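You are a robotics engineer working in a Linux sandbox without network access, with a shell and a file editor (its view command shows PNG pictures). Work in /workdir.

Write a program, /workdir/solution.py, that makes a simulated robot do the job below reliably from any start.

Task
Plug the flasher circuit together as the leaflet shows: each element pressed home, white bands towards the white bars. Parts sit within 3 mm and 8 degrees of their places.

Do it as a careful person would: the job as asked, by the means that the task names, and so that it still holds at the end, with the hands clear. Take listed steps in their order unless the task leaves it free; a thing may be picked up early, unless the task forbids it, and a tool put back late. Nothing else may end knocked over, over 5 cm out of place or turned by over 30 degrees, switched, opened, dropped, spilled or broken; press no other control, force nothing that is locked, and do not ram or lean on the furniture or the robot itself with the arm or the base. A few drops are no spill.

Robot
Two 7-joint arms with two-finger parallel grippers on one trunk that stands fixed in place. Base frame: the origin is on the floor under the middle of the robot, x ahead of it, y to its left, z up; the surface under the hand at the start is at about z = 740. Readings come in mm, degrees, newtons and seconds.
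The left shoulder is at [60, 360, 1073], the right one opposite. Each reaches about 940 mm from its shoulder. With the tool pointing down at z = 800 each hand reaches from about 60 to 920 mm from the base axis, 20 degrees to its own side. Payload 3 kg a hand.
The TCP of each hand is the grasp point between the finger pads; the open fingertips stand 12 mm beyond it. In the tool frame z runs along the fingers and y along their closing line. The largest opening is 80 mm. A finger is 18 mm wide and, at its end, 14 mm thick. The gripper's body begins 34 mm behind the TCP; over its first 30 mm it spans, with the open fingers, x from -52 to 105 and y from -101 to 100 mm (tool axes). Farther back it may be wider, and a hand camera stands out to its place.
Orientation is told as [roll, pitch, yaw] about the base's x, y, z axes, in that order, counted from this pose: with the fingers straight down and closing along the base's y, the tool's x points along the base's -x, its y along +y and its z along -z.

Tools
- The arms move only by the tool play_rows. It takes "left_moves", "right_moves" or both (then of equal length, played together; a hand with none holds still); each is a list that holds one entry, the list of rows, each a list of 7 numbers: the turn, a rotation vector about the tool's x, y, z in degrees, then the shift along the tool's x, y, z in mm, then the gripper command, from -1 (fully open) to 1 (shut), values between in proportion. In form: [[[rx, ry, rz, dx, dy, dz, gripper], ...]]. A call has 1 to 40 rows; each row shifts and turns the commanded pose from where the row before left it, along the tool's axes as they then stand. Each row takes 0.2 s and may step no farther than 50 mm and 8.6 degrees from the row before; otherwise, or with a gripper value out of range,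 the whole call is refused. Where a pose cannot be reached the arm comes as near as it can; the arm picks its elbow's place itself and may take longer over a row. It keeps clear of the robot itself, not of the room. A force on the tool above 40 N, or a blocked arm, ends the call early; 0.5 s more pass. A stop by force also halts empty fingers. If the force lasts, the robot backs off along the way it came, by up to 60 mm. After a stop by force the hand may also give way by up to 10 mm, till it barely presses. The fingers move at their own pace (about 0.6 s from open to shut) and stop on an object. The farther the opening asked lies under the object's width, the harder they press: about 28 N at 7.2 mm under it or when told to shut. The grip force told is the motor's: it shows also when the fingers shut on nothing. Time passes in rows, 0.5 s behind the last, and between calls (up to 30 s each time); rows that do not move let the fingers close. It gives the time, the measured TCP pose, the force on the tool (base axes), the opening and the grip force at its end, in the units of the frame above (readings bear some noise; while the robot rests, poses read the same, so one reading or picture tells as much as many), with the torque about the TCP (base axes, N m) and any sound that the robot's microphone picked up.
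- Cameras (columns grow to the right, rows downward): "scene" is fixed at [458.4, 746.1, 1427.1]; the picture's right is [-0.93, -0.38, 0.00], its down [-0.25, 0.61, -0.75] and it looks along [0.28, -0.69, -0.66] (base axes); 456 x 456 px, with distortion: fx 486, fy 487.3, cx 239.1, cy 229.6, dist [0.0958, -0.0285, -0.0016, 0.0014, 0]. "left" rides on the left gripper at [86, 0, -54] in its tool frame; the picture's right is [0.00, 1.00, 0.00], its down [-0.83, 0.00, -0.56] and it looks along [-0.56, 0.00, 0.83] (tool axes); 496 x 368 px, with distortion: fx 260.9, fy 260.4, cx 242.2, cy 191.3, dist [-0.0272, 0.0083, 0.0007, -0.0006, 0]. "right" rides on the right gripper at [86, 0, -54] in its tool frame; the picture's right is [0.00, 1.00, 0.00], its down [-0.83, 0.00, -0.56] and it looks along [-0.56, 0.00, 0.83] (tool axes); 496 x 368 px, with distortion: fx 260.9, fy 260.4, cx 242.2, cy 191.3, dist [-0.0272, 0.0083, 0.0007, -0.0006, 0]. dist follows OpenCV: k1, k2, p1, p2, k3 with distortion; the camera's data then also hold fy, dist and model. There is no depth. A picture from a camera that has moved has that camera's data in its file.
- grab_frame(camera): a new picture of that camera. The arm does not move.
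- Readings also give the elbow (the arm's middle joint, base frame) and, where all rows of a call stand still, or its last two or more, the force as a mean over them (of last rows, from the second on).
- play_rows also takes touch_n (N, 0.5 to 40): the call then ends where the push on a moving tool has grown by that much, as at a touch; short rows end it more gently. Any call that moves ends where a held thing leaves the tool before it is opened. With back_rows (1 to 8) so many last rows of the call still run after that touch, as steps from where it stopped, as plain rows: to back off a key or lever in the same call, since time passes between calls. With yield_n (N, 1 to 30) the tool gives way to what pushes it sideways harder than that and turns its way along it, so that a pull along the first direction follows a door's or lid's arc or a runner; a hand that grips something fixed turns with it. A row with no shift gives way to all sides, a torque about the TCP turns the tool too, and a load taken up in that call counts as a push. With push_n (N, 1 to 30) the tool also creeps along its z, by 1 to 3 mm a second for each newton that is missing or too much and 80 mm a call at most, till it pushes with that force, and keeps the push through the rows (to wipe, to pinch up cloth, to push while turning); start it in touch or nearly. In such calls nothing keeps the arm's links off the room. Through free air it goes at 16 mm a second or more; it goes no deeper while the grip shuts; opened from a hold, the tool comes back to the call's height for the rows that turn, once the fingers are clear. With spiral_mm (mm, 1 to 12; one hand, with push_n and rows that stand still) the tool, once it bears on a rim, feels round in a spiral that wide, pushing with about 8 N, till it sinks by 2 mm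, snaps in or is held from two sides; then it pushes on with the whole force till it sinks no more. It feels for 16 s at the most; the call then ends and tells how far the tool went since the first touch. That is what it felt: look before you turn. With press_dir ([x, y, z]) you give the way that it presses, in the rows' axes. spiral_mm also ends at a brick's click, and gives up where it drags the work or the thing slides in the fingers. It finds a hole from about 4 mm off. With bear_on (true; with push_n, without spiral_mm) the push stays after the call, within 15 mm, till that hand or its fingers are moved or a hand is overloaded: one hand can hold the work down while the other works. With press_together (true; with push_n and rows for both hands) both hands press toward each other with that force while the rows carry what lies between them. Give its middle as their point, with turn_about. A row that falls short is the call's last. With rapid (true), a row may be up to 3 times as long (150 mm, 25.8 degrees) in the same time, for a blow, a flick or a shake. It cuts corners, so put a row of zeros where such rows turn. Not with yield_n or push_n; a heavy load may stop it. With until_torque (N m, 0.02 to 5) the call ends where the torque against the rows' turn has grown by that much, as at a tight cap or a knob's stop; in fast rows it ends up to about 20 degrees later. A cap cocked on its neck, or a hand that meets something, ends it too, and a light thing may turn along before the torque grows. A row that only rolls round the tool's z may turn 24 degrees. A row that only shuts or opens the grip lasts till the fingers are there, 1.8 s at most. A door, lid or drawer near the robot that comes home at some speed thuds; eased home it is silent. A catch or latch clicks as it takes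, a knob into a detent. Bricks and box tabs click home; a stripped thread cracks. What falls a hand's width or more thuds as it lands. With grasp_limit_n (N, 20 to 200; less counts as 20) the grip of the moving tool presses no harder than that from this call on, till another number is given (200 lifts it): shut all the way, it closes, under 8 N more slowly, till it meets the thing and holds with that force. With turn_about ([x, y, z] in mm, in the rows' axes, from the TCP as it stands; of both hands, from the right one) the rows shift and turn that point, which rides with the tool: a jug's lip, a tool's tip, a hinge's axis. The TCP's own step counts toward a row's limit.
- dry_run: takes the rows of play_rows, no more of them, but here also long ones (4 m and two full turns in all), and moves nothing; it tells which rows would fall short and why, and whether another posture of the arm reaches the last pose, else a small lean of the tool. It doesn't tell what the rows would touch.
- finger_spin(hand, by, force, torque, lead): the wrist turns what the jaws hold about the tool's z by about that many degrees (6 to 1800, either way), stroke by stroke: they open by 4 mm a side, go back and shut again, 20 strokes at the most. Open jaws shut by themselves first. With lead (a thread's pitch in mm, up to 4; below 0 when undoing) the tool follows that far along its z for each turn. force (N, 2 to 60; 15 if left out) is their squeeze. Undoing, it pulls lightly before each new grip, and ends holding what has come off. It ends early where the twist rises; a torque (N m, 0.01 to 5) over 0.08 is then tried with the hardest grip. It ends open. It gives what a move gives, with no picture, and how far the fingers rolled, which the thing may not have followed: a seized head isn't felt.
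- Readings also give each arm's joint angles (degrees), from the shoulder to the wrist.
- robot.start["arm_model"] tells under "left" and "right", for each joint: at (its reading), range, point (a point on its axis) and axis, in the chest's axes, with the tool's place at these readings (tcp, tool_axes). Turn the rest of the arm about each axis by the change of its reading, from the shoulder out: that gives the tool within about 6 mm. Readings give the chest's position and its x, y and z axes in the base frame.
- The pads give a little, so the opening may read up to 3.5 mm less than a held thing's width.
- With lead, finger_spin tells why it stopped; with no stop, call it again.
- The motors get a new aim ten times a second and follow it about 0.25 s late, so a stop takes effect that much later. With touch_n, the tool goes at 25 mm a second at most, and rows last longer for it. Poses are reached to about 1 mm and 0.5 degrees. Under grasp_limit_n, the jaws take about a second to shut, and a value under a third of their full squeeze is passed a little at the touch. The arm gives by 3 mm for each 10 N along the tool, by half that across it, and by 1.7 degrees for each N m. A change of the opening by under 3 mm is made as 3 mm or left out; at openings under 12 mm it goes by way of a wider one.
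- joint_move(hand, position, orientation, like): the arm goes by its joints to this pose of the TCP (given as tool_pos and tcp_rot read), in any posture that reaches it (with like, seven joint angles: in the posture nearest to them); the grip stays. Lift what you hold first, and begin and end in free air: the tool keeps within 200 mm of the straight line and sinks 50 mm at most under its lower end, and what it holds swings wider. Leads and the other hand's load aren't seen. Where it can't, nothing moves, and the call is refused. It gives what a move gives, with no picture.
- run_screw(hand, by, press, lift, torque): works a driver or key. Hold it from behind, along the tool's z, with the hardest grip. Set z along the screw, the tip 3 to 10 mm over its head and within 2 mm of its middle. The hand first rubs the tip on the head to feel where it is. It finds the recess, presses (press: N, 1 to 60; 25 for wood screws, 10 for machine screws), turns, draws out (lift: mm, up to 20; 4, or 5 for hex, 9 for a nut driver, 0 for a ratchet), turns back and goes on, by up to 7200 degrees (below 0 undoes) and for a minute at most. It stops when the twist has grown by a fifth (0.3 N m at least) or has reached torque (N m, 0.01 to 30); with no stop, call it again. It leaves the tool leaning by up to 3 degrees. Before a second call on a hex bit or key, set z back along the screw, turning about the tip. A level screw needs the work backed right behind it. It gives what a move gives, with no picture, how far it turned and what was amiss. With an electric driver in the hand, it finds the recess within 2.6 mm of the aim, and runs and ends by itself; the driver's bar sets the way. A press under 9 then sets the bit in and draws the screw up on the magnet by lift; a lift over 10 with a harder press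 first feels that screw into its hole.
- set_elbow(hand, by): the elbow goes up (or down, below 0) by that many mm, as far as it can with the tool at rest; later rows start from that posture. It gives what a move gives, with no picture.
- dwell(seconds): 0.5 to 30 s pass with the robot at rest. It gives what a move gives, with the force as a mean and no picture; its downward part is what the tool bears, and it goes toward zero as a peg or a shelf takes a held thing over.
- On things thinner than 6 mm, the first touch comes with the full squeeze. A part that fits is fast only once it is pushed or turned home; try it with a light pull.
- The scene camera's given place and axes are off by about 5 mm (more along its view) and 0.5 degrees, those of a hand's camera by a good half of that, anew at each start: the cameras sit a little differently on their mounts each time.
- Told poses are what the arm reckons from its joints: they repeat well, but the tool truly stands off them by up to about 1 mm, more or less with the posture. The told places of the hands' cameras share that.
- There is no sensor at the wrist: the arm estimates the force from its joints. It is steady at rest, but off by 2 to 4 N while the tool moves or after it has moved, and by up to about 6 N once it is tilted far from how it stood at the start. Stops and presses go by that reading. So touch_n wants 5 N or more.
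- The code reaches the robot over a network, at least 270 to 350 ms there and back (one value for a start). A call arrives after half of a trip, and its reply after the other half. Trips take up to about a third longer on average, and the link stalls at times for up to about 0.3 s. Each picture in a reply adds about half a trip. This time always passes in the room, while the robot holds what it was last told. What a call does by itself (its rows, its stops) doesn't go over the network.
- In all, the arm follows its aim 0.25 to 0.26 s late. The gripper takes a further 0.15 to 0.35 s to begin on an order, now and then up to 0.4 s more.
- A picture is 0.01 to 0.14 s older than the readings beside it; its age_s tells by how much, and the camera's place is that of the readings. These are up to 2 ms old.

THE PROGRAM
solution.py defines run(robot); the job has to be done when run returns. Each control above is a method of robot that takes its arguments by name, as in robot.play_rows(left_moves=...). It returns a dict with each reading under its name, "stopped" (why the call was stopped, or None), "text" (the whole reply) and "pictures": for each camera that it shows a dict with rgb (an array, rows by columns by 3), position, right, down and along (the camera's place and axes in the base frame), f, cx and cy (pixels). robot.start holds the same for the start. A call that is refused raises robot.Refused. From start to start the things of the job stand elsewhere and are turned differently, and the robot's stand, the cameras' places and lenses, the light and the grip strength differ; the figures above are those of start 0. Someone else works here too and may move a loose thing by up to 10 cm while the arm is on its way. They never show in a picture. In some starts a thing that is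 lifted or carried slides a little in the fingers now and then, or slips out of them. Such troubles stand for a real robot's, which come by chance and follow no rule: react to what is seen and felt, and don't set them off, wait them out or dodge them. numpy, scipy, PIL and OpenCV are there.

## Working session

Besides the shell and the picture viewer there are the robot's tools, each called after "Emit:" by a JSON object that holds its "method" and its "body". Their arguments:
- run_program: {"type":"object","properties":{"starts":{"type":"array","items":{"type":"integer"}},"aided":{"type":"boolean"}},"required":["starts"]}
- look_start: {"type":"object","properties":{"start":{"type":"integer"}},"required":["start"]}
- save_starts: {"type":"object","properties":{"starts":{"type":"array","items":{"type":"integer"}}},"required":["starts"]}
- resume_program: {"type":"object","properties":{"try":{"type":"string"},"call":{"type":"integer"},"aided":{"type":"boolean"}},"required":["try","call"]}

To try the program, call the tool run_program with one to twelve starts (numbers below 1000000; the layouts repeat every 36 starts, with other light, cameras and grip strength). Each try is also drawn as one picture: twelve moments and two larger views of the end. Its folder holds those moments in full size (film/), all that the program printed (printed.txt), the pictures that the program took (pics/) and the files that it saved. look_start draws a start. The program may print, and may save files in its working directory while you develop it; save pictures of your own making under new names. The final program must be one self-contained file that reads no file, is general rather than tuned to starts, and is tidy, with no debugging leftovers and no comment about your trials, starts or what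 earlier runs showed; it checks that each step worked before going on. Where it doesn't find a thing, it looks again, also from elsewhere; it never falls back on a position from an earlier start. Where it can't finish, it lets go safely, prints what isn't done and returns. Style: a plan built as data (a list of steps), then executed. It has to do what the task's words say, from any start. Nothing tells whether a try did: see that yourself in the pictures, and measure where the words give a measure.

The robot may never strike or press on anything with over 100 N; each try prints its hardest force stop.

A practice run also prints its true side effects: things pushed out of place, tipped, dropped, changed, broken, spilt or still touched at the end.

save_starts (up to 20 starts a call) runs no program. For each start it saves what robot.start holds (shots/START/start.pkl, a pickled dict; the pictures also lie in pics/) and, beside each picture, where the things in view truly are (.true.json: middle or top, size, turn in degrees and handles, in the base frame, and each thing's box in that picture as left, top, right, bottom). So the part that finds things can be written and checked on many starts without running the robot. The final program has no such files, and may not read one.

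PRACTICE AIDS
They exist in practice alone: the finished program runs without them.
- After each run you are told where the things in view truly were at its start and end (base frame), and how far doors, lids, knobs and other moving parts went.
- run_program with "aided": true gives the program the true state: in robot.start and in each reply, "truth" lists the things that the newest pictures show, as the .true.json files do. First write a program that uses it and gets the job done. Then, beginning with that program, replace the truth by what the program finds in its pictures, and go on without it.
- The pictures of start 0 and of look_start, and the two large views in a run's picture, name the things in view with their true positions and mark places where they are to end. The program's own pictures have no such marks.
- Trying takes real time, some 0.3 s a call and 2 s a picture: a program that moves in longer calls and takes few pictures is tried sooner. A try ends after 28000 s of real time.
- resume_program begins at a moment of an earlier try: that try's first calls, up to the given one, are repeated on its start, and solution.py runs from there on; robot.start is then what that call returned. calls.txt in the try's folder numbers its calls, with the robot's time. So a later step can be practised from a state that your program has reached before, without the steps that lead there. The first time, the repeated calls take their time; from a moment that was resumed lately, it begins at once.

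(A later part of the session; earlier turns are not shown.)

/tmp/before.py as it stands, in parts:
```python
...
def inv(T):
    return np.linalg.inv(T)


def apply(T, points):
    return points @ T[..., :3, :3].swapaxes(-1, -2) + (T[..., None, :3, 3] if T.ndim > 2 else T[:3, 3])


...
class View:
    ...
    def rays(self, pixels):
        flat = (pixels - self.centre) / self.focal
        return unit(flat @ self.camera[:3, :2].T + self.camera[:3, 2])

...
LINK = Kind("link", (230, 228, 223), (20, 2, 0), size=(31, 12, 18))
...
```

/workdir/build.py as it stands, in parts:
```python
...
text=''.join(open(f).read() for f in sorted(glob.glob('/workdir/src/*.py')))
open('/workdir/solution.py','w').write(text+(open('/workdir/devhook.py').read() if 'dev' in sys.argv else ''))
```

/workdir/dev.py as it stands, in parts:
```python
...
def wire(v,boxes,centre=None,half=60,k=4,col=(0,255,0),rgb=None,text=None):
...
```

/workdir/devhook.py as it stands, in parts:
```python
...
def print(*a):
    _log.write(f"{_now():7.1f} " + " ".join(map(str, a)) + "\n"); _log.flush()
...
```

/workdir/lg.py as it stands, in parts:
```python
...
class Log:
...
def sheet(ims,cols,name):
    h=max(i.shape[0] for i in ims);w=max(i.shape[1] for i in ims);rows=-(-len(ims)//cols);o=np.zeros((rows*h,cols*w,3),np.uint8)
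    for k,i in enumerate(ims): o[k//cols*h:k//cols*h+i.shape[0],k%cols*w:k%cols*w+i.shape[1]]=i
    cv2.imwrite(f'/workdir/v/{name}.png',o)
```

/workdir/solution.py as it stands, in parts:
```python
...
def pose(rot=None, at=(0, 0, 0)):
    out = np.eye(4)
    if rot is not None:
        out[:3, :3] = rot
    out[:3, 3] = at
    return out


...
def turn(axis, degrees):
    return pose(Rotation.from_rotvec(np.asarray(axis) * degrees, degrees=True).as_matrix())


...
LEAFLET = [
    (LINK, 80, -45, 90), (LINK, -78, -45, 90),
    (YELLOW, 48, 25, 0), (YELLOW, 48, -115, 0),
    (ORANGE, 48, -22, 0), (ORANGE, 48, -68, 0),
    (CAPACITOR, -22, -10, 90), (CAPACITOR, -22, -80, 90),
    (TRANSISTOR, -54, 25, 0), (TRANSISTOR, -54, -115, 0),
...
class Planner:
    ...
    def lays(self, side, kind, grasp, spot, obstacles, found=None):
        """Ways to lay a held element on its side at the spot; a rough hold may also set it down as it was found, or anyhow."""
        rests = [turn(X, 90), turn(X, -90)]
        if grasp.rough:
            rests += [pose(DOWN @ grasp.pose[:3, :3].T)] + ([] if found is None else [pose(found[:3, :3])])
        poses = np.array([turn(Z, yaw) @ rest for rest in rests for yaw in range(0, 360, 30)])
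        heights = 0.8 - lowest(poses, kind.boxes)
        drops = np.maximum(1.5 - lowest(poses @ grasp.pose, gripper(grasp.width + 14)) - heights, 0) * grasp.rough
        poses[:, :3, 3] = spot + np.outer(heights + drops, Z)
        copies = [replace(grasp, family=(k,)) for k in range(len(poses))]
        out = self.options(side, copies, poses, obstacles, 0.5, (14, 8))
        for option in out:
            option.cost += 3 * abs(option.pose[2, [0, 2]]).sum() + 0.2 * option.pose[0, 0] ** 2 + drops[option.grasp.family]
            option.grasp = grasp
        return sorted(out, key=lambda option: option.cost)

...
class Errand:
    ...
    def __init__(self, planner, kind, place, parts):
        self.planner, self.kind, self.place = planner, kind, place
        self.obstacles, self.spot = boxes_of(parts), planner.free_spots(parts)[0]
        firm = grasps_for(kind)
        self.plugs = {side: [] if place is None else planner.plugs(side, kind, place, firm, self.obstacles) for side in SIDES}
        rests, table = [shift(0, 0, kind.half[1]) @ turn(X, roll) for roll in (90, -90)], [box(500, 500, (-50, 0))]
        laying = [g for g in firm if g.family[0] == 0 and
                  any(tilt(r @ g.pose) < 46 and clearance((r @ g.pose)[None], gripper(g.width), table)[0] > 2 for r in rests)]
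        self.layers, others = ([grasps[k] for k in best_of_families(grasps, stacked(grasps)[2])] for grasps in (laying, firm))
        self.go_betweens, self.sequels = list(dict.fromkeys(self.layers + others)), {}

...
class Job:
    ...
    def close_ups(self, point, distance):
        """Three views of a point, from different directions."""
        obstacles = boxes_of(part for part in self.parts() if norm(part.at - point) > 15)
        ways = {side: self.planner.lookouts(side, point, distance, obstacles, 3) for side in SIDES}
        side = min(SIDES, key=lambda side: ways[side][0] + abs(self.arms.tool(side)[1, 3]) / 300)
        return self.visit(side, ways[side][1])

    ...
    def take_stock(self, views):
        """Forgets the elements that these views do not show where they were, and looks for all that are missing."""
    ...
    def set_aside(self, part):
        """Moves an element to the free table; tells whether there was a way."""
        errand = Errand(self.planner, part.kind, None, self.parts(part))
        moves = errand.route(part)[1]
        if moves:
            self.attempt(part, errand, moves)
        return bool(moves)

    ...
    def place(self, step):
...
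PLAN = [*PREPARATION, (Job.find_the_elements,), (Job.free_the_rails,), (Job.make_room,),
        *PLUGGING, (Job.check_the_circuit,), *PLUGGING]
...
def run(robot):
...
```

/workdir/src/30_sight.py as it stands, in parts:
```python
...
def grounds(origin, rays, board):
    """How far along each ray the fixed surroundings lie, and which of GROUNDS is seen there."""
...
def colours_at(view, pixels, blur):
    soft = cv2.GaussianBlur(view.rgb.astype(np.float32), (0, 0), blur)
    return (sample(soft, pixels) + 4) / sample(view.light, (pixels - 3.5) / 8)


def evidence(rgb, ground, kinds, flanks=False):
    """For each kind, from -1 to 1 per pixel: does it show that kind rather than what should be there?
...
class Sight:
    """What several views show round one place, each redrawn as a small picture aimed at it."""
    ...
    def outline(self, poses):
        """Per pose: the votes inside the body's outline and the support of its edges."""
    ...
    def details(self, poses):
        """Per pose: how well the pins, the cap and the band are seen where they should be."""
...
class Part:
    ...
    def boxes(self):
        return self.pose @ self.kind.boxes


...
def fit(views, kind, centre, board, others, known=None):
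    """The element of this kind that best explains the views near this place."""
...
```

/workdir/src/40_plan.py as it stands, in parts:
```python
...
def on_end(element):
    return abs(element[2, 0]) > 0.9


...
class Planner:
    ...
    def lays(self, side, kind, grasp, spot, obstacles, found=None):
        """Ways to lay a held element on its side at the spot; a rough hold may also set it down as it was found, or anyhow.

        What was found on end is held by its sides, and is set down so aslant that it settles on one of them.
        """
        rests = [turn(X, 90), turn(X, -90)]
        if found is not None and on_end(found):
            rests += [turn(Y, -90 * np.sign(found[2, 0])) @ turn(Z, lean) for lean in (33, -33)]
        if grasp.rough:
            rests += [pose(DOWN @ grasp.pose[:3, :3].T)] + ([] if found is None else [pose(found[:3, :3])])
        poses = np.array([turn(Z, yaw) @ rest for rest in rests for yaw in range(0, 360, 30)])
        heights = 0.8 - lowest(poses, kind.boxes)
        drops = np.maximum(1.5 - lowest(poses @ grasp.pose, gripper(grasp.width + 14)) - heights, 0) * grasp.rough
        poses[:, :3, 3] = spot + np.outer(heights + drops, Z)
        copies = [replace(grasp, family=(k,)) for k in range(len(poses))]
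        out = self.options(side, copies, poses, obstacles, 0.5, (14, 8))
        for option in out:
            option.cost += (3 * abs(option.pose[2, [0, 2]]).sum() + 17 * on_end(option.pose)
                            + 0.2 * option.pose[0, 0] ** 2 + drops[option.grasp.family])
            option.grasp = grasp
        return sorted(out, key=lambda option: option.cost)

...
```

```bash
cd /workdir; export OMP_NUM_THREADS=1; cat build.py; cat > exp_end.py <<'E'
import subprocess
subprocess.run(['python','build.py','dev'])
s=open('solution.py').read()
def rep(a,b):
    global s
    assert s.count(a)==1,a;s=s.replace(a,b)
rep("        if grasp.rough:\n            rests +=","        if _UP:\n            rests = [turn(Y, a) for a in (90, -90, 75, -75, 105, -105)]\n        elif grasp.rough:\n            rests +=")
rep("17 * on_end(option.pose)","17 * on_end(option.pose) * (not _UP)")
rep("        self.go_betweens, self.sequels =","        self.layers = others if _UP else self.layers\n        self.go_betweens, self.sequels =")
s+='''
_UP = []
def stand(job, step):
    kind = LEAFLET[step][0]
    for part in [p for p in job.loose if p.kind is kind]:
        _UP.append(1)
        try:
            for _ in range(2):
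                if part in job.loose and not on_end(part.pose): job.set_aside(part)
        finally:
            _UP.clear()
        print("STOOD", kind.name, part.pose[2, :3].round(2), part in job.loose)
        if on_end(part.pose):
            if part in job.loose: job.loose.remove(part)
            job.take_stock(job.close_ups(part.at * [1, 1, 0] + [15, 15, 746], 250))
            job.place(step)
            print("PLACED", kind.name, step in job.seated)
            return
PLAN[:] = PLAN[:3] + [(stand, k) for k in (0, 1, 13, 8, 6, 10)]
'''
open('solution.py','w').write(s)
E
python exp_end.py; python -c "import solution"
```

```text
import glob,sys
text=''.join(open(f).read() for f in sorted(glob.glob('/workdir/src/*.py')))
open('/workdir/solution.py','w').write(text+(open('/workdir/devhook.py').read() if 'dev' in sys.argv else ''))
```

Emit:
{"method": "run_program", "body": {"starts": [177,147,149]}}

```text
start 177: the program ran to its end; ended at 574 s after 239 calls; force stops 0; side effects: none; picture: runs/037_start177/film.png
truly, at the start (base frame, mm): supply block middle [838.0, 314.0, 760.0], turned -129.0 degrees; fuse element middle [636.0, -97.0, 755.0], turned 179.0 degrees; key element middle [460.0, 274.0, 749.0], turned -130.0 degrees; diode element middle [762.0, -257.0, 755.0], turned 169.0 degrees; small resistor element middle [463.0, 76.0, 749.0], turned -20.0 degrees; small resistor element middle [744.0, -125.0, 765.0], turned -90.0 degrees; large resistor element middle [776.0, 240.0, 755.0], turned -95.0 degrees; large resistor element middle [693.0, -238.0, 755.0], turned 158.0 degrees; red lamp element middle [625.0, -169.0, 755.0], turned -153.0 degrees; green lamp element middle [694.0, 275.0, 768.0], turned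 -89.0 degrees; capacitor element middle [670.0, 384.0, 755.0], turned 20.0 degrees; capacitor element middle [837.0, -89.0, 755.0], turned -45.0 degrees; transistor element middle [838.0, -162.0, 755.0], turned 46.0 degrees; transistor element middle [818.0, 275.0, 766.0], turned -90.0 degrees; link plug middle [737.0, 383.0, 752.0], turned -77.0 degrees; link plug middle [496.0, -188.0, 746.0], turned -30.0 degrees
truly, at the end (base frame, mm): supply block middle [838.0, 314.0, 760.0], turned -121.0 degrees; fuse element middle [636.0, -97.0, 755.0], turned -179.0 degrees; key element middle [460.0, 274.0, 749.0], turned -130.0 degrees; diode element middle [762.0, -257.0, 755.0], turned 169.0 degrees; small resistor element middle [463.0, 76.0, 749.0], turned -20.0 degrees; small resistor element middle [744.0, -125.0, 765.0], turned -90.0 degrees; large resistor element middle [776.0, 240.0, 755.0], turned -97.0 degrees; large resistor element middle [693.0, -238.0, 755.0], turned 159.0 degrees; red lamp element middle [625.0, -169.0, 755.0], turned -154.0 degrees; green lamp element middle [694.0, 275.0, 768.0], turned -89.0 degrees; capacitor element middle [678.0, 65.0, 777.0], turned -90.0 degrees; capacitor element middle [440.0, -53.0, 758.0], turned -90.0 degrees; transistor element middle [838.0, -162.0, 755.0], turned 49.0 degrees; transistor element middle [646.0, 100.0, 776.0], turned -90.0 degrees; link plug middle [737.0, 383.0, 752.0], turned -77.0 degrees; link plug middle [496.0, -188.0, 746.0], turned -30.0 degrees
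=

start 147: the program ran to its end; ended at 709 s after 306 calls; force stops 0; side effects: none; picture: runs/037_start147/film.png
truly, at the start (base frame, mm): supply block middle [804.0, 355.0, 762.0], turned -23.0 degrees; fuse element middle [626.0, -175.0, 766.0], turned 90.0 degrees; key element middle [511.0, 159.0, 755.0], turned 29.0 degrees; diode element middle [615.0, -294.0, 755.0], turned 155.0 degrees; small resistor element middle [454.0, 113.0, 749.0], turned -75.0 degrees; small resistor element middle [694.0, -175.0, 765.0], turned -90.0 degrees; large resistor element middle [792.0, 141.0, 755.0], turned 169.0 degrees; large resistor element middle [603.0, -217.0, 755.0], turned 173.0 degrees; red lamp element middle [488.0, -294.0, 753.0], turned -180.0 degrees; green lamp element middle [626.0, 225.0, 768.0], turned -90.0 degrees; capacitor element middle [690.0, 262.0, 755.0], turned 77.0 degrees; capacitor element middle [773.0, -139.0, 755.0], turned -179.0 degrees; transistor element middle [711.0, -277.0, 755.0], turned -78.0 degrees; transistor element middle [758.0, 196.0, 755.0], turned -179.0 degrees; link plug middle [788.0, 267.0, 752.0], turned 174.0 degrees; link plug middle [519.0, -150.0, 752.0], turned -168.0 degrees
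truly, at the end (base frame, mm): supply block middle [804.0, 355.0, 762.0], turned -23.0 degrees; fuse element middle [697.0, 137.0, 775.0], turned 90.0 degrees; key element middle [511.0, 159.0, 755.0], turned 29.0 degrees; diode element middle [615.0, -294.0, 755.0], turned 155.0 degrees; small resistor element middle [454.0, 113.0, 749.0], turned -75.0 degrees; small resistor element middle [694.0, -175.0, 765.0], turned -90.0 degrees; large resistor element middle [792.0, 141.0, 755.0], turned 169.0 degrees; large resistor element middle [603.0, -217.0, 755.0], turned 173.0 degrees; red lamp element middle [488.0, -294.0, 753.0], turned -180.0 degrees; green lamp element middle [626.0, 225.0, 768.0], turned -90.0 degrees; capacitor element middle [690.0, 262.0, 755.0], turned 77.0 degrees; capacitor element middle [628.0, 15.0, 777.0], turned 90.0 degrees; transistor element middle [711.0, -277.0, 755.0], turned -81.0 degrees; transistor element middle [758.0, 196.0, 755.0], turned 179.0 degrees; link plug middle [572.0, -20.0, 773.0], turned 90.0 degrees; link plug middle [452.0, -12.0, 755.0], turned 22.0 degrees
=

start 149: the program ran to its end; ended at 621 s after 279 calls; force stops 0; side effects: none; picture: runs/037_start149/film.png
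truly, at the start (base frame, mm): supply block middle [884.0, 338.0, 755.0], turned -127.0 degrees; fuse element middle [691.0, -112.0, 765.0], turned -94.0 degrees; key element middle [574.0, 246.0, 755.0], turned -153.0 degrees; diode element middle [784.0, -236.0, 755.0], turned -30.0 degrees; small resistor element middle [568.0, 92.0, 755.0], turned 159.0 degrees; small resistor element middle [773.0, -136.0, 765.0], turned -12.0 degrees; large resistor element middle [788.0, 240.0, 755.0], turned -45.0 degrees; large resistor element middle [863.0, -247.0, 755.0], turned 5.0 degrees; red lamp element middle [542.0, 19.0, 753.0], turned -169.0 degrees; green lamp element middle [676.0, 275.0, 768.0], turned -90.0 degrees; capacitor element middle [814.0, 317.0, 755.0], turned -100.0 degrees; capacitor element middle [818.0, -125.0, 767.0], turned 0.0 degrees; transistor element middle [709.0, -247.0, 755.0], turned -152.0 degrees; transistor element middle [842.0, 172.0, 755.0], turned 90.0 degrees; link plug middle [701.0, 396.0, 752.0], turned -10.0 degrees; link plug middle [544.0, -183.0, 751.0], turned -128.0 degrees
truly, at the end (base frame, mm): supply block middle [884.0, 338.0, 755.0], turned -127.0 degrees; fuse element middle [747.0, 187.0, 775.0], turned -90.0 degrees; key element middle [574.0, 246.0, 755.0], turned -153.0 degrees; diode element middle [784.0, -236.0, 755.0], turned -30.0 degrees; small resistor element middle [568.0, 92.0, 755.0], turned 158.0 degrees; small resistor element middle [773.0, -136.0, 765.0], turned -12.0 degrees; large resistor element middle [788.0, 240.0, 755.0], turned -45.0 degrees; large resistor element middle [863.0, -247.0, 755.0], turned 5.0 degrees; red lamp element middle [701.0, 100.0, 778.0], turned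 -90.0 degrees; green lamp element middle [676.0, 275.0, 768.0], turned -90.0 degrees; capacitor element middle [814.0, 317.0, 755.0], turned -100.0 degrees; capacitor element middle [677.0, 65.0, 777.0], turned -90.0 degrees; transistor element middle [709.0, -247.0, 755.0], turned -153.0 degrees; transistor element middle [842.0, 172.0, 755.0], turned 93.0 degrees; link plug middle [701.0, 396.0, 752.0], turned -10.0 degrees; link plug middle [544.0, -183.0, 751.0], turned -128.0 degrees
=
```

```bash
cd /workdir; python build.py; for s in 177 147 149; do echo == $s; grep -v "shut\|press\|lifted\|seat off\|->.*off\|refit/check\|refit/take" runs/037_start$s/log.txt | sed 1,2d | cut -c1-170; done | head -330
```

```text
== 177
   83.2     examine
  118.3       fit transistor v[29, 30, 31] [117.9 200.6  -0.8] s0.82 m0.54
  118.3     comb
  118.3 STOOD link [ 0.  -1.  -0.1] True
  118.3 STOOD link [-0.  1.  0.] True
  118.3 STOOD link [ 0.  -1.  -0.1] True
  118.3 STOOD link [-0.  1.  0.] True
  118.3 STOOD fuse [-0.  1.  0.] True
  118.3 STOOD transistor [ 0. -1. -0.] True
  118.3   transistor, left hand: pick, lay
  118.3     pick [117.9 200.6  -0.8] up[-0.  0.  1.] (1, 315, -1, 0) w18.0 open28 rough=False cost1.8 tilt45
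  142.8       refit/pick transistor v[32] d[-1.  -0.4 -0.4 -0.   0.2  1.8] s0.55 m0.52
  151.2     lay [-260.2 -135.3   -9.5] up[-1.   0.   0.3]
  161.8       refit/lay transistor v[33] d[ 2.5 -1.1  6.5 -4.7  0.2  1.3] s1.10 m0.43
  161.8     examine
  174.8       fit transistor v[34, 35, 36] [-256.5 -130.5  -12.4] s0.71 m0.07
  174.8 STOOD transistor [-1.  0.  0.] True
  193.4     search 1 -> [('trans', [-257.0, -130.0, -13.0], 0.62, 0.11)]
  193.4     examine
  213.2       fit transistor v[40, 41, 42] [-256.8 -130.3  -12.8] s0.72 m0.08
  213.2   transistor, right hand: pick, lay
  213.2     pick [-256.8 -130.3  -12.8] up[-1.  0.  0.] (1,) w18.2 open28 rough=True cost0.3 tilt2
  227.1       refit/pick transistor v[43] d[-0.2  0.  -0.1 -5.9  0.5  0.1] s0.93 m-0.07
  279.8     lay [-260.2 -135.3   -7.1] up[-0.8 -0.5  0. ]
  289.2       refit/lay transistor v[44] d[ -8.9  14.1 -12.4  -3.1  -2.5  -0.1] s0.28 m0.00
  289.2     examine
  306.6       fit transistor v[45, 46, 47] [-252.2 -120.3  -21.4] s1.07 m0.59
  306.6   transistor, right hand: pick, pass, plug
  306.6     pick [-252.2 -120.3  -21.4] up[ 0. -1. -0.] (0, 120, -1, 0) w36.0 open46 rough=False cost0.6 tilt29
  316.3       refit/pick transistor v[48] d[0.2 0.2 0.3 0.9 0.1 0. ] s1.15 m0.25
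  325.3     pass (1, 0, -1, 0)
  357.7     plug step 8 tilt0 cost0.1
  375.9       refit/sits transistor v[52] d[ 1.7 -0.6  1.6 -4.9 -6.3  0.1] s0.94 m0.28
  375.9 PLACED transistor True
  375.9   capacitor, right hand: pick, lay
  375.9     pick [ 138.3 -163.4  -15.1] up[-0.  1.  0.] (3,) w29.6 open40 rough=True cost5.4 tilt33
  387.6       refit/pick capacitor v[53] d[-0.6 -0.2  0.6 -0.8 -0.8 -0.3] s1.16 m0.73
  395.8     lay [-260.2 -135.3   23. ] up[1.  0.  0.3]
  408.4       refit/lay capacitor v[54] d[  4.3  -3.6 -15.5   6.1   0.4   1.2] s-0.08 m-0.12
  408.4     examine
  421.5       fit capacitor v[55, 56, 57] [-302.5 -115.9  -19.1] s0.95 m0.40
  421.5   capacitor, left hand: pick, pass, lay
  421.5     pick [-302.5 -115.9  -19.1] up[-0.1  1.   0. ] (0, 300, -1, 0) w36.0 open46 rough=False cost0.5 tilt29
  433.2       refit/pick capacitor v[58] d[-0.  -1.   0.3 -0.1  3.6  0.7] s1.07 m0.22
  442.1     pass (1, 210, -1, 0)
  464.1     lay [-260.2 -135.3   -9.5] up[-1.   0.  -0.3]
  474.7       refit/lay capacitor v[61] d[ 2.7  0.2 -9.3 -1.1 -0.6 -0.6] s0.54 m0.03
  474.7     examine
  489.6       fit capacitor v[62, 63, 64] [-260.3 -129.9  -12.9] s0.98 m0.62
  489.6 STOOD capacitor [-1. -0.  0.] True
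  506.4     search 1 -> [('capac', [-260.0, -130.0, -13.0], 0.92, 0.2)]
  506.4   capacitor, left hand: pick, pass, plug
  506.4     pick [-28.6 307.  -14.5] up[-0. -1.  0.] (0, 105, -1, 0) w36.0 open46 rough=False cost0.9 tilt17
  514.9       refit/pick capacitor v[68] d[ 0.3  0.1 -0.4  0.4 -1.9 -0.1] s1.36 m0.24
  523.7     pass (1, 0, 1, 0)
  548.4     plug step 6 tilt0 cost0.1
  567.8       refit/sits capacitor v[72] d[ 0.8  0.  -1.6  3.2  0.2  0.4] s0.91 m0.05
  567.8 PLACED capacitor True
  567.8 STOOD red lamp [ 0. -1.  0.] True
  573.8 Not done: link at (80, -45) is not plugged in; link at (-78, -45) is not plugged in; yellow resistor at (48, 25) is not plugged in; yellow resistor at (48, -115) 
  573.8 END wall 714 cpu 70
== 147
   85.5     comb
   85.5   link, right hand: pick, lay
   85.5     pick [-132.  -169.1  -18.4] up[ 0. -1.  0.] (0,) w19.1 open29 rough=True cost3.5 tilt34
  112.7       refit/pick link v[29] d[-0.2 -0.2  0.  -0.3  0.3 -0.3] s1.34 m0.93
  120.8     lay [-210.4  -45.3   40.7] up[1.  0.  0.3]
  134.3       refit/lay link v[30] d[-0.9 15.6  4.6 -2.6  0.3 -0.1] s-0.20 m-0.38
  134.3     examine
  148.9       fit link v[31, 32, 33] [-222.3  -31.5  -22.6] s0.16 m0.72
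  148.9   the link did not stay where it was laid
  148.9     recover
  166.7     search 1 -> [('link', [-219.0, -28.0, -24.0], 0.73, 0.74)]
  166.7 STOOD link [-0.   1.   0.2] False
  166.7 STOOD link [-0.  1.  0.] True
  166.7 STOOD link [-0.  1.  0.] True
  166.7   link, right hand: pick, lay
  166.7     pick [-219.   -28.5  -24.3] up[-0.  1.  0.] (1,) w18.3 open28 rough=True cost3.4 tilt31
  179.3       refit/pick link v[37] d[ 0.1 -0.1 -0.8  0.6 -2.4 -0.1] s0.54 m0.97
  187.6     lay [-210.4  -45.3   -2.1] up[1. 0. 0.]
  201.3       refit/lay link v[38] d[-0.5  2.2 -9.  -3.3  0.3  0.3] s0.21 m0.66
  201.3     examine
  217.6       fit link v[39, 40, 41] [-203.6  -40.2  -14.4] s0.39 m0.72
  217.6 STOOD link [-1.  0. -0.] True
  233.4     search 1 -> [('link', [-204.0, -40.0, -14.0], 0.47, 0.54)]
  233.4     examine
  249.9       fit link v[45, 46, 47] [-204.   -40.3  -14.8] s0.30 m0.64
  249.9   link, left hand: pick, lay
  249.9     pick [138.5 248.6 -18.1] up[-0.  1.  0.] (0, 285, 1, 0) w31.0 open41 rough=False cost1.2 tilt14
  262.1       refit/pick link v[48] d[-0.2 -0.3  0.4 -0.5 -0.1  0. ] s1.30 m0.96
  270.5     lay [-210.4 -165.3  -23.2] up[0. 1. 0.]
  280.2       refit/lay link v[49] d[ 0.2 -0.6 -1.3 -0.7 -1.2 -0.1] s0.95 m1.22
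  280.2   link, left hand: pick, pass, plug
  280.2     pick [-211.7 -165.1  -24.6] up[-0.  1.  0.] (0, 255, 1, 0) w31.0 open41 rough=False cost1.0 tilt16
  288.8       refit/pick link v[50] d[-0.2  0.2  0.2  0.5  1.2 -0.1] s0.51 m0.93
  297.0     pass (1, 0, 1, 0)
  323.7     plug step 1 tilt0 cost0.1
  341.6       refit/sits link v[54] d[ 1.7  0.2 -1.9 -1.5 -0.6 -0.4] s0.83 m-0.07
  341.6 PLACED link True
  341.6   fuse, right hand: pick, lay
  341.6     pick [ -24.  -200.    -0.7] up[ 0. -0.  1.] (1, 30, -1, 4.5) w18.0 open28 rough=False cost0.4 tilt29
  348.9       refit/pick fuse v[55] d[-2.8  0.8 -0.4  0.7  1.3 -2.7] s0.46 m-0.28
  348.9   the fuse does not lie as expected
  348.9     recover
  348.9     examine
  361.6       fit fuse v[56, 57, 58] [ -24.2 -200.    -0.3] s0.76 m0.28
  361.6   fuse, right hand: pick, lay
  361.6     pick [ -24.2 -200.    -0.3] up[-0. -0.  1.] (1, 330, 1, 4.5) w18.0 open28 rough=False cost0.9 tilt30
  368.3       refit/pick fuse v[59] d[ 0.3 -0.4 -0.5 -1.4  0.2 -2.1] s0.45 m0.07
  376.6     lay [-210.4 -165.3   -9.5] up[-1.   0.   0.3]
  388.3       refit/lay fuse v[60] d[ 2.2  1.   8.1 -0.1  0.9 -0.4] s0.16 m-0.18
  388.3     examine
  402.0       fit fuse v[61, 62, 63] [-212.3 -161.5  -12.1] s0.49 m0.24
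  402.0 STOOD fuse [-1.  0. -0.] True
  419.1     search 1 -> [('fuse', [-213.0, -161.0, -12.0], 0.54, 0.18)]
  419.1     examine
  437.3       fit fuse v[67, 68, 69] [-212.7 -161.3  -12.1] s0.50 m0.22
  437.3   fuse, right hand: pick, lay
  437.3     pick [-212.7 -161.3  -12.1] up[-1.  0. -0.] (7,) w26.3 open36 rough=True cost1.0 tilt3
  445.0       refit/pick fuse v[70] d[ 0.3  0.4  0.4 10.5  0.1 -0. ] s-0.05 m-0.22
  445.0   the fuse does not lie as expected
  445.0     recover
  445.0     examine
  460.7       fit fuse v[71, 72, 73] [-212.7 -161.3  -12.3] s0.50 m0.24
  460.7     examine
  476.9       fit link v[74, 75, 76] [-204.2  -40.4  -14.9] s0.30 m0.60
  476.9   fuse, right hand: pick, lay
  476.9     pick [-212.7 -161.3  -12.3] up[-1.  0.  0.] (4,) w26.0 open36 rough=True cost1.1 tilt7
  487.0       refit/pick fuse v[77] d[ 0.5  0.  -0.7  0.   0.4  0.1] s0.56 m0.72
  495.3     lay [-210.4 -165.3   -9.2] up[-0.8 -0.5  0. ]
  504.7       refit/lay fuse v[78] d[-5.3  8.2  5.8 13.7 10.3 -0.5] s0.29 m0.51
  504.7     examine
  517.3       fit fuse v[79, 80, 81] [-207.1 -153.3  -21. ] s0.69 m0.50
  517.3   fuse, right hand: pick, pass, plug
  517.3     pick [-207.1 -153.3  -21. ] up[ 0. -1.  0.] (0, 135, 1, 0) w36.0 open46 rough=False cost0.9 tilt45
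  524.2       refit/pick fuse v[82] d[ 1.9  0.  -0.5 -0.   1.9  0.4] s0.35 m0.25
  532.6     pass (1, 0, -1, 0)
  558.2     plug step 13 tilt0 cost0.1
  583.3       refit/sits fuse v[86] d[-2.6 -0.  -1.4 -3.1  2.3  0.7] s1.04 m0.25
  583.3 PLACED fuse True
  583.3 STOOD transistor [ 0. -1. -0.] True
  583.3 STOOD transistor [-0. -1.  0.] True
  583.3 STOOD capacitor [0. 1. 0.] True
  583.3   capacitor, left hand: pick, lay
  583.3     pick [ 122.7 -161.6  -15. ] up[ 0. -1. -0.] (4,) w32.5 open38 rough=True cost5.6 tilt29
  595.3       refit/pick capacitor v[87] d[ 0.1  0.2 -0.6  0.2  0.2  0.9] s1.37 m0.77
  604.2     lay [-210.4 -165.3   34.5] up[-1.   0.   0.3]
  615.8       refit/lay capacitor v[88] d[ -5.4  -2.7 -20.4  -6.9   0.9   2.6] s0.43 m-0.48
  615.8     examine
  633.0       fit capacitor v[89, 90, 91] [-189.4 -154.7  -12.5] s1.06 m0.60
  633.0 STOOD capacitor [-1.  0.  0.] True
  646.9     examine
  665.1       fit link v[95, 96, 97] [-203.7  -39.9  -14.9] s0.56 m0.54
  665.1     search 1 -> [('capac', [-190.0, -155.0, -12.0], 0.9, 0.26)]
  665.1   capacitor, left hand: pick, plug
  665.1     pick [-189.5 -154.9  -11.8] up[-1.  0.  0.] (1, 330, 1, 0) w18.0 open28 rough=False cost2.9 tilt59
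  674.7       refit/pick capacitor v[98] d[0.1 0.4 0.1 5.8 0.3 0.8] s0.88 m0.23
  683.1     plug step 6 tilt30 cost2.6
  702.1       refit/sits capacitor v[100] d[ 0.7  0.  -0.9  3.2  1.6  1.9] s1.02 m-0.08
  702.1 PLACED capacitor True
  702.1 STOOD red lamp [-0.1 -1.  -0.2] True
  708.5 Not done: link at (80, -45) is not plugged in; yellow resistor at (48, 25) is not plugged in; yellow resistor at (48, -115) is not plugged in; orange resistor at 
  708.5 END wall 856 cpu 91
== 149
   84.7     examine
  114.0       fit capacitor v[29, 30, 31] [ 117.7 -200.2   -0.4] s1.13 m0.25
  114.0     comb
  114.0 STOOD link [ 0. -1.  0.] True
  114.0 STOOD link [-0.1  1.  -0.2] True
  114.0 STOOD link [ 0. -1.  0.] True
  114.0 STOOD link [-0.1  1.  -0.2] True
  114.0   fuse, left hand: pick, lay
  114.0     pick [  -9.  -187.1   -0.9] up[-0.  0.  1.] (1, 30, -1, 4.5) w18.0 open28 rough=False cost0.5 tilt31
  134.6       refit/pick fuse v[32] d[-1.5  0.3 -0.1  0.2  0.7  1. ] s0.57 m0.01
  142.7     lay [-280.9 -115.    -9.5] up[1.  0.  0.3]
  153.0       refit/lay fuse v[33] d[-3.4 -1.1 11.5  2.8 -0.9  1.2] s0.24 m-0.05
  153.0     examine
  167.8       fit fuse v[34, 35, 36] [-280.5 -122.9  -12.9] s0.54 m0.42
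  167.8 STOOD fuse [-1.  0.  0.] True
  185.6     search 1 -> [('fuse', [-280.0, -123.0, -13.0], 0.59, 0.4)]
  185.6     examine
  204.3       fit fuse v[40, 41, 42] [-280.1 -122.9  -12.4] s0.53 m0.21
  204.3   fuse, left hand: pick, plug
  204.3     pick [-280.1 -122.9  -12.4] up[-1.  0.  0.] (1, 330, 1, 0) w18.0 open28 rough=False cost2.8 tilt58
  211.9       refit/pick fuse v[43] d[ 0.1 -0.5 -0.3  0.2  0.1 -0.4] s0.51 m0.29
  220.1     plug step 13 tilt30 cost2.6
  240.4       refit/sits fuse v[45] d[-0.   0.9  0.7  2.9 -2.4  3.5] s0.59 m0.08
  240.4 PLACED fuse True
  240.4 STOOD transistor [ 0. -1. -0.] True
  240.4 STOOD transistor [ 0. -1. -0.] True
  240.4 STOOD capacitor [ 0.  1. -0.] True
  240.4   capacitor, right hand: pick, lay
  240.4     pick [ 117.7 -200.2   -0.4] up[0. 0. 1.] (1, 330, 1, 4.5) w18.0 open28 rough=False cost0.5 tilt31
  254.7       refit/pick capacitor v[46] d[-0.3  0.1 -0.5 -0.2  0.7  0.4] s0.58 m-0.07
  262.8     lay [-280.9 -115.    -9.5] up[-1.   0.   0.3]
  273.9       refit/lay capacitor v[47] d[ 2.5 -0.   9.2 -0.3  1.2 -0.2] s0.65 m0.23
  273.9     examine
  288.9       fit capacitor v[48, 49, 50] [-280.8 -109.7  -12.3] s0.96 m0.46
  288.9 STOOD capacitor [-1.  0.  0.] True
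  306.4     search 1 -> [('capac', [-281.0, -110.0, -12.0], 0.89, 0.08)]
  306.4     examine
  325.1       fit capacitor v[54, 55, 56] [-281.1 -109.7  -12.6] s1.02 m0.47
  325.1   capacitor, right hand: pick, lay
  325.1     pick [-281.1 -109.7  -12.6] up[-1.  0.  0.] (3,) w29.7 open40 rough=True cost1.0 tilt4
  337.9       refit/pick capacitor v[57] d[ 0.  -0.   0.5  6.8 -1.3  0.2] s1.02 m0.25
  346.2     lay [-280.9 -115.    -9.2] up[-0.8  0.5  0. ]
  354.9       refit/lay capacitor v[58] d[-4.6 -8.3 -1.4  4.9 -4.3  0.1] s-0.16 m-0.75
  354.9     examine
  369.2       fit capacitor v[59, 60, 61] [-280.5 -133.2  -21.1] s1.23 m0.43
  369.2   capacitor, left hand: pick, pass, plug
  369.2     pick [-280.5 -133.2  -21.1] up[-0. -1. -0.] (0, 120, -1, 0) w36.0 open46 rough=False cost0.5 tilt30
  381.6       refit/pick capacitor v[62] d[ 0.6  0.3  1.  -0.2 -0.3  0.2] s1.31 m0.24
  390.2     pass (1, 0, 1, 0)
  415.9     plug step 6 tilt0 cost0.1
  438.4       refit/sits capacitor v[66] d[ 0.9  0.8 -3.3  3.2  1.7  0.6] s0.87 m0.16
  438.4 PLACED capacitor True
  438.4   red lamp, right hand: pick, pass, lay
  438.4     pick [-159.5  -55.8  -17.6] up[ 0.  -0.8 -0.6] (0, 120, -1, 0) w36.0 open46 rough=False cost0.1 tilt4
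  444.7       refit/pick red lamp v[67] d[-0.1 -0.6  0.6 -0.5  0.1  0.2] s1.36 m0.20
  453.3     pass (1, 330, 1, 4.5)
  474.2     lay [-240.9  -75.    -9.5] up[-1.   0.   0.3]
  483.8       refit/lay red lamp v[70] d[2.8 0.1 8.8 0.1 0.2 0.1] s0.74 m0.09
  483.8     examine
  498.2       fit red lamp v[71, 72, 73] [-240.6  -80.   -12.6] s1.01 m0.12
  498.2 STOOD red lamp [-1.  0.  0.] True
  515.5     search 1 -> [('red l', [-241.0, -80.0, -13.0], 0.94, 0.19)]
  515.5   red lamp, left hand: pick, lay
  515.5     pick [-240.5  -80.   -12.5] up[-1. -0.  0.] (3,) w41.6 open52 rough=True cost1.5 tilt19
  525.2       refit/pick red lamp v[77] d[ 0.1 -0.3 -0.3  1.8  0.3 -1.7] s0.87 m0.02
  533.8     lay [-240.9  -75.    -9.2] up[-0.8 -0.5  0. ]
  541.5       refit/lay red lamp v[78] d[-11.4  17.8   1.3   3.    2.   -1.2] s0.32 m-0.05
  541.5     examine
  554.9       fit red lamp v[79, 80, 81] [-240.   -61.1  -21.1] s1.30 m0.54
  554.9   red lamp, right hand: pick, pass, plug
  554.9     pick [-240.   -61.1  -21.1] up[ 0. -1. -0.] (0, 120, -1, 0) w36.0 open46 rough=False cost0.5 tilt30
  564.0       refit/pick red lamp v[82] d[-0.3  0.  -1.  -0.6  7.2 -0.9] s1.30 m0.14
  572.8     pass (1, 0, 1, 0)
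  600.2     plug step 10 tilt0 cost0.1
  617.2       refit/sits red lamp v[86] d[-0.6  0.2 -1.1  4.7  1.4  1.1] s1.44 m0.48
  617.2 PLACED red lamp True
  620.5 Not done: link at (80, -45) is not plugged in; link at (-78, -45) is not plugged in; yellow resistor at (48, 25) is not plugged in; yellow resistor at (48, -115) 
  620.5 END wall 761 cpu 75
```

```bash
cd /workdir; export OMP_NUM_THREADS=1; cat > t_v.py <<'E'
from lg import *
L=Log('037_start147');ims=[]
for r in L.fits:
    if r[1]=='fit' and r[3]=='link' and r[2][0] in (31,39,45,74):
        V=[L.v(i) for i in r[2]];p=fit(V,LINK,r[4],L.board,r[5],r[6]);T=p.pose
        s=Sight(V,LINK,T[:3,3],38,L.board,r[5],True);print(r[2],apply(inv(L.board),p.at),round(p.score,2),round(p.margin,2),s.outline(T[None]),s.details(T[None]))
        for v in V:
            px=np.stack(np.meshgrid(np.arange(v.size[0]),np.arange(v.size[1])),-1).astype(float)
            e=evidence(colours_at(v,px,.7),grounds(v.camera[:3,3],v.rays(px),L.board)[1],[LINK],True)[0]
            ims.append(wire(v,list(T@LINK.boxes[:2]),T[:3,3],50,3))
            ims.append(wire(v,list(T@LINK.boxes[:1]),T[:3,3],50,3,rgb=np.uint8(np.dstack([e]*3)*127+128)))
sheet(ims,6,'a')
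E
python t_v.py
```

```text
[31, 32, 33] [-222.28  -31.55  -22.58] 0.16 0.72 (array([-0.15]), array([0.18])) [0.27]
[39, 40, 41] [-203.61  -40.18  -14.37] 0.39 0.72 (array([-0.02]), array([0.25])) [0.51]
[45, 46, 47] [-203.95  -40.34  -14.79] 0.3 0.64 (array([-0.07]), array([0.24])) [0.43]
[74, 75, 76] [-204.2   -40.4   -14.89] 0.3 0.6 (array([-0.08]), array([0.25])) [0.4]
```

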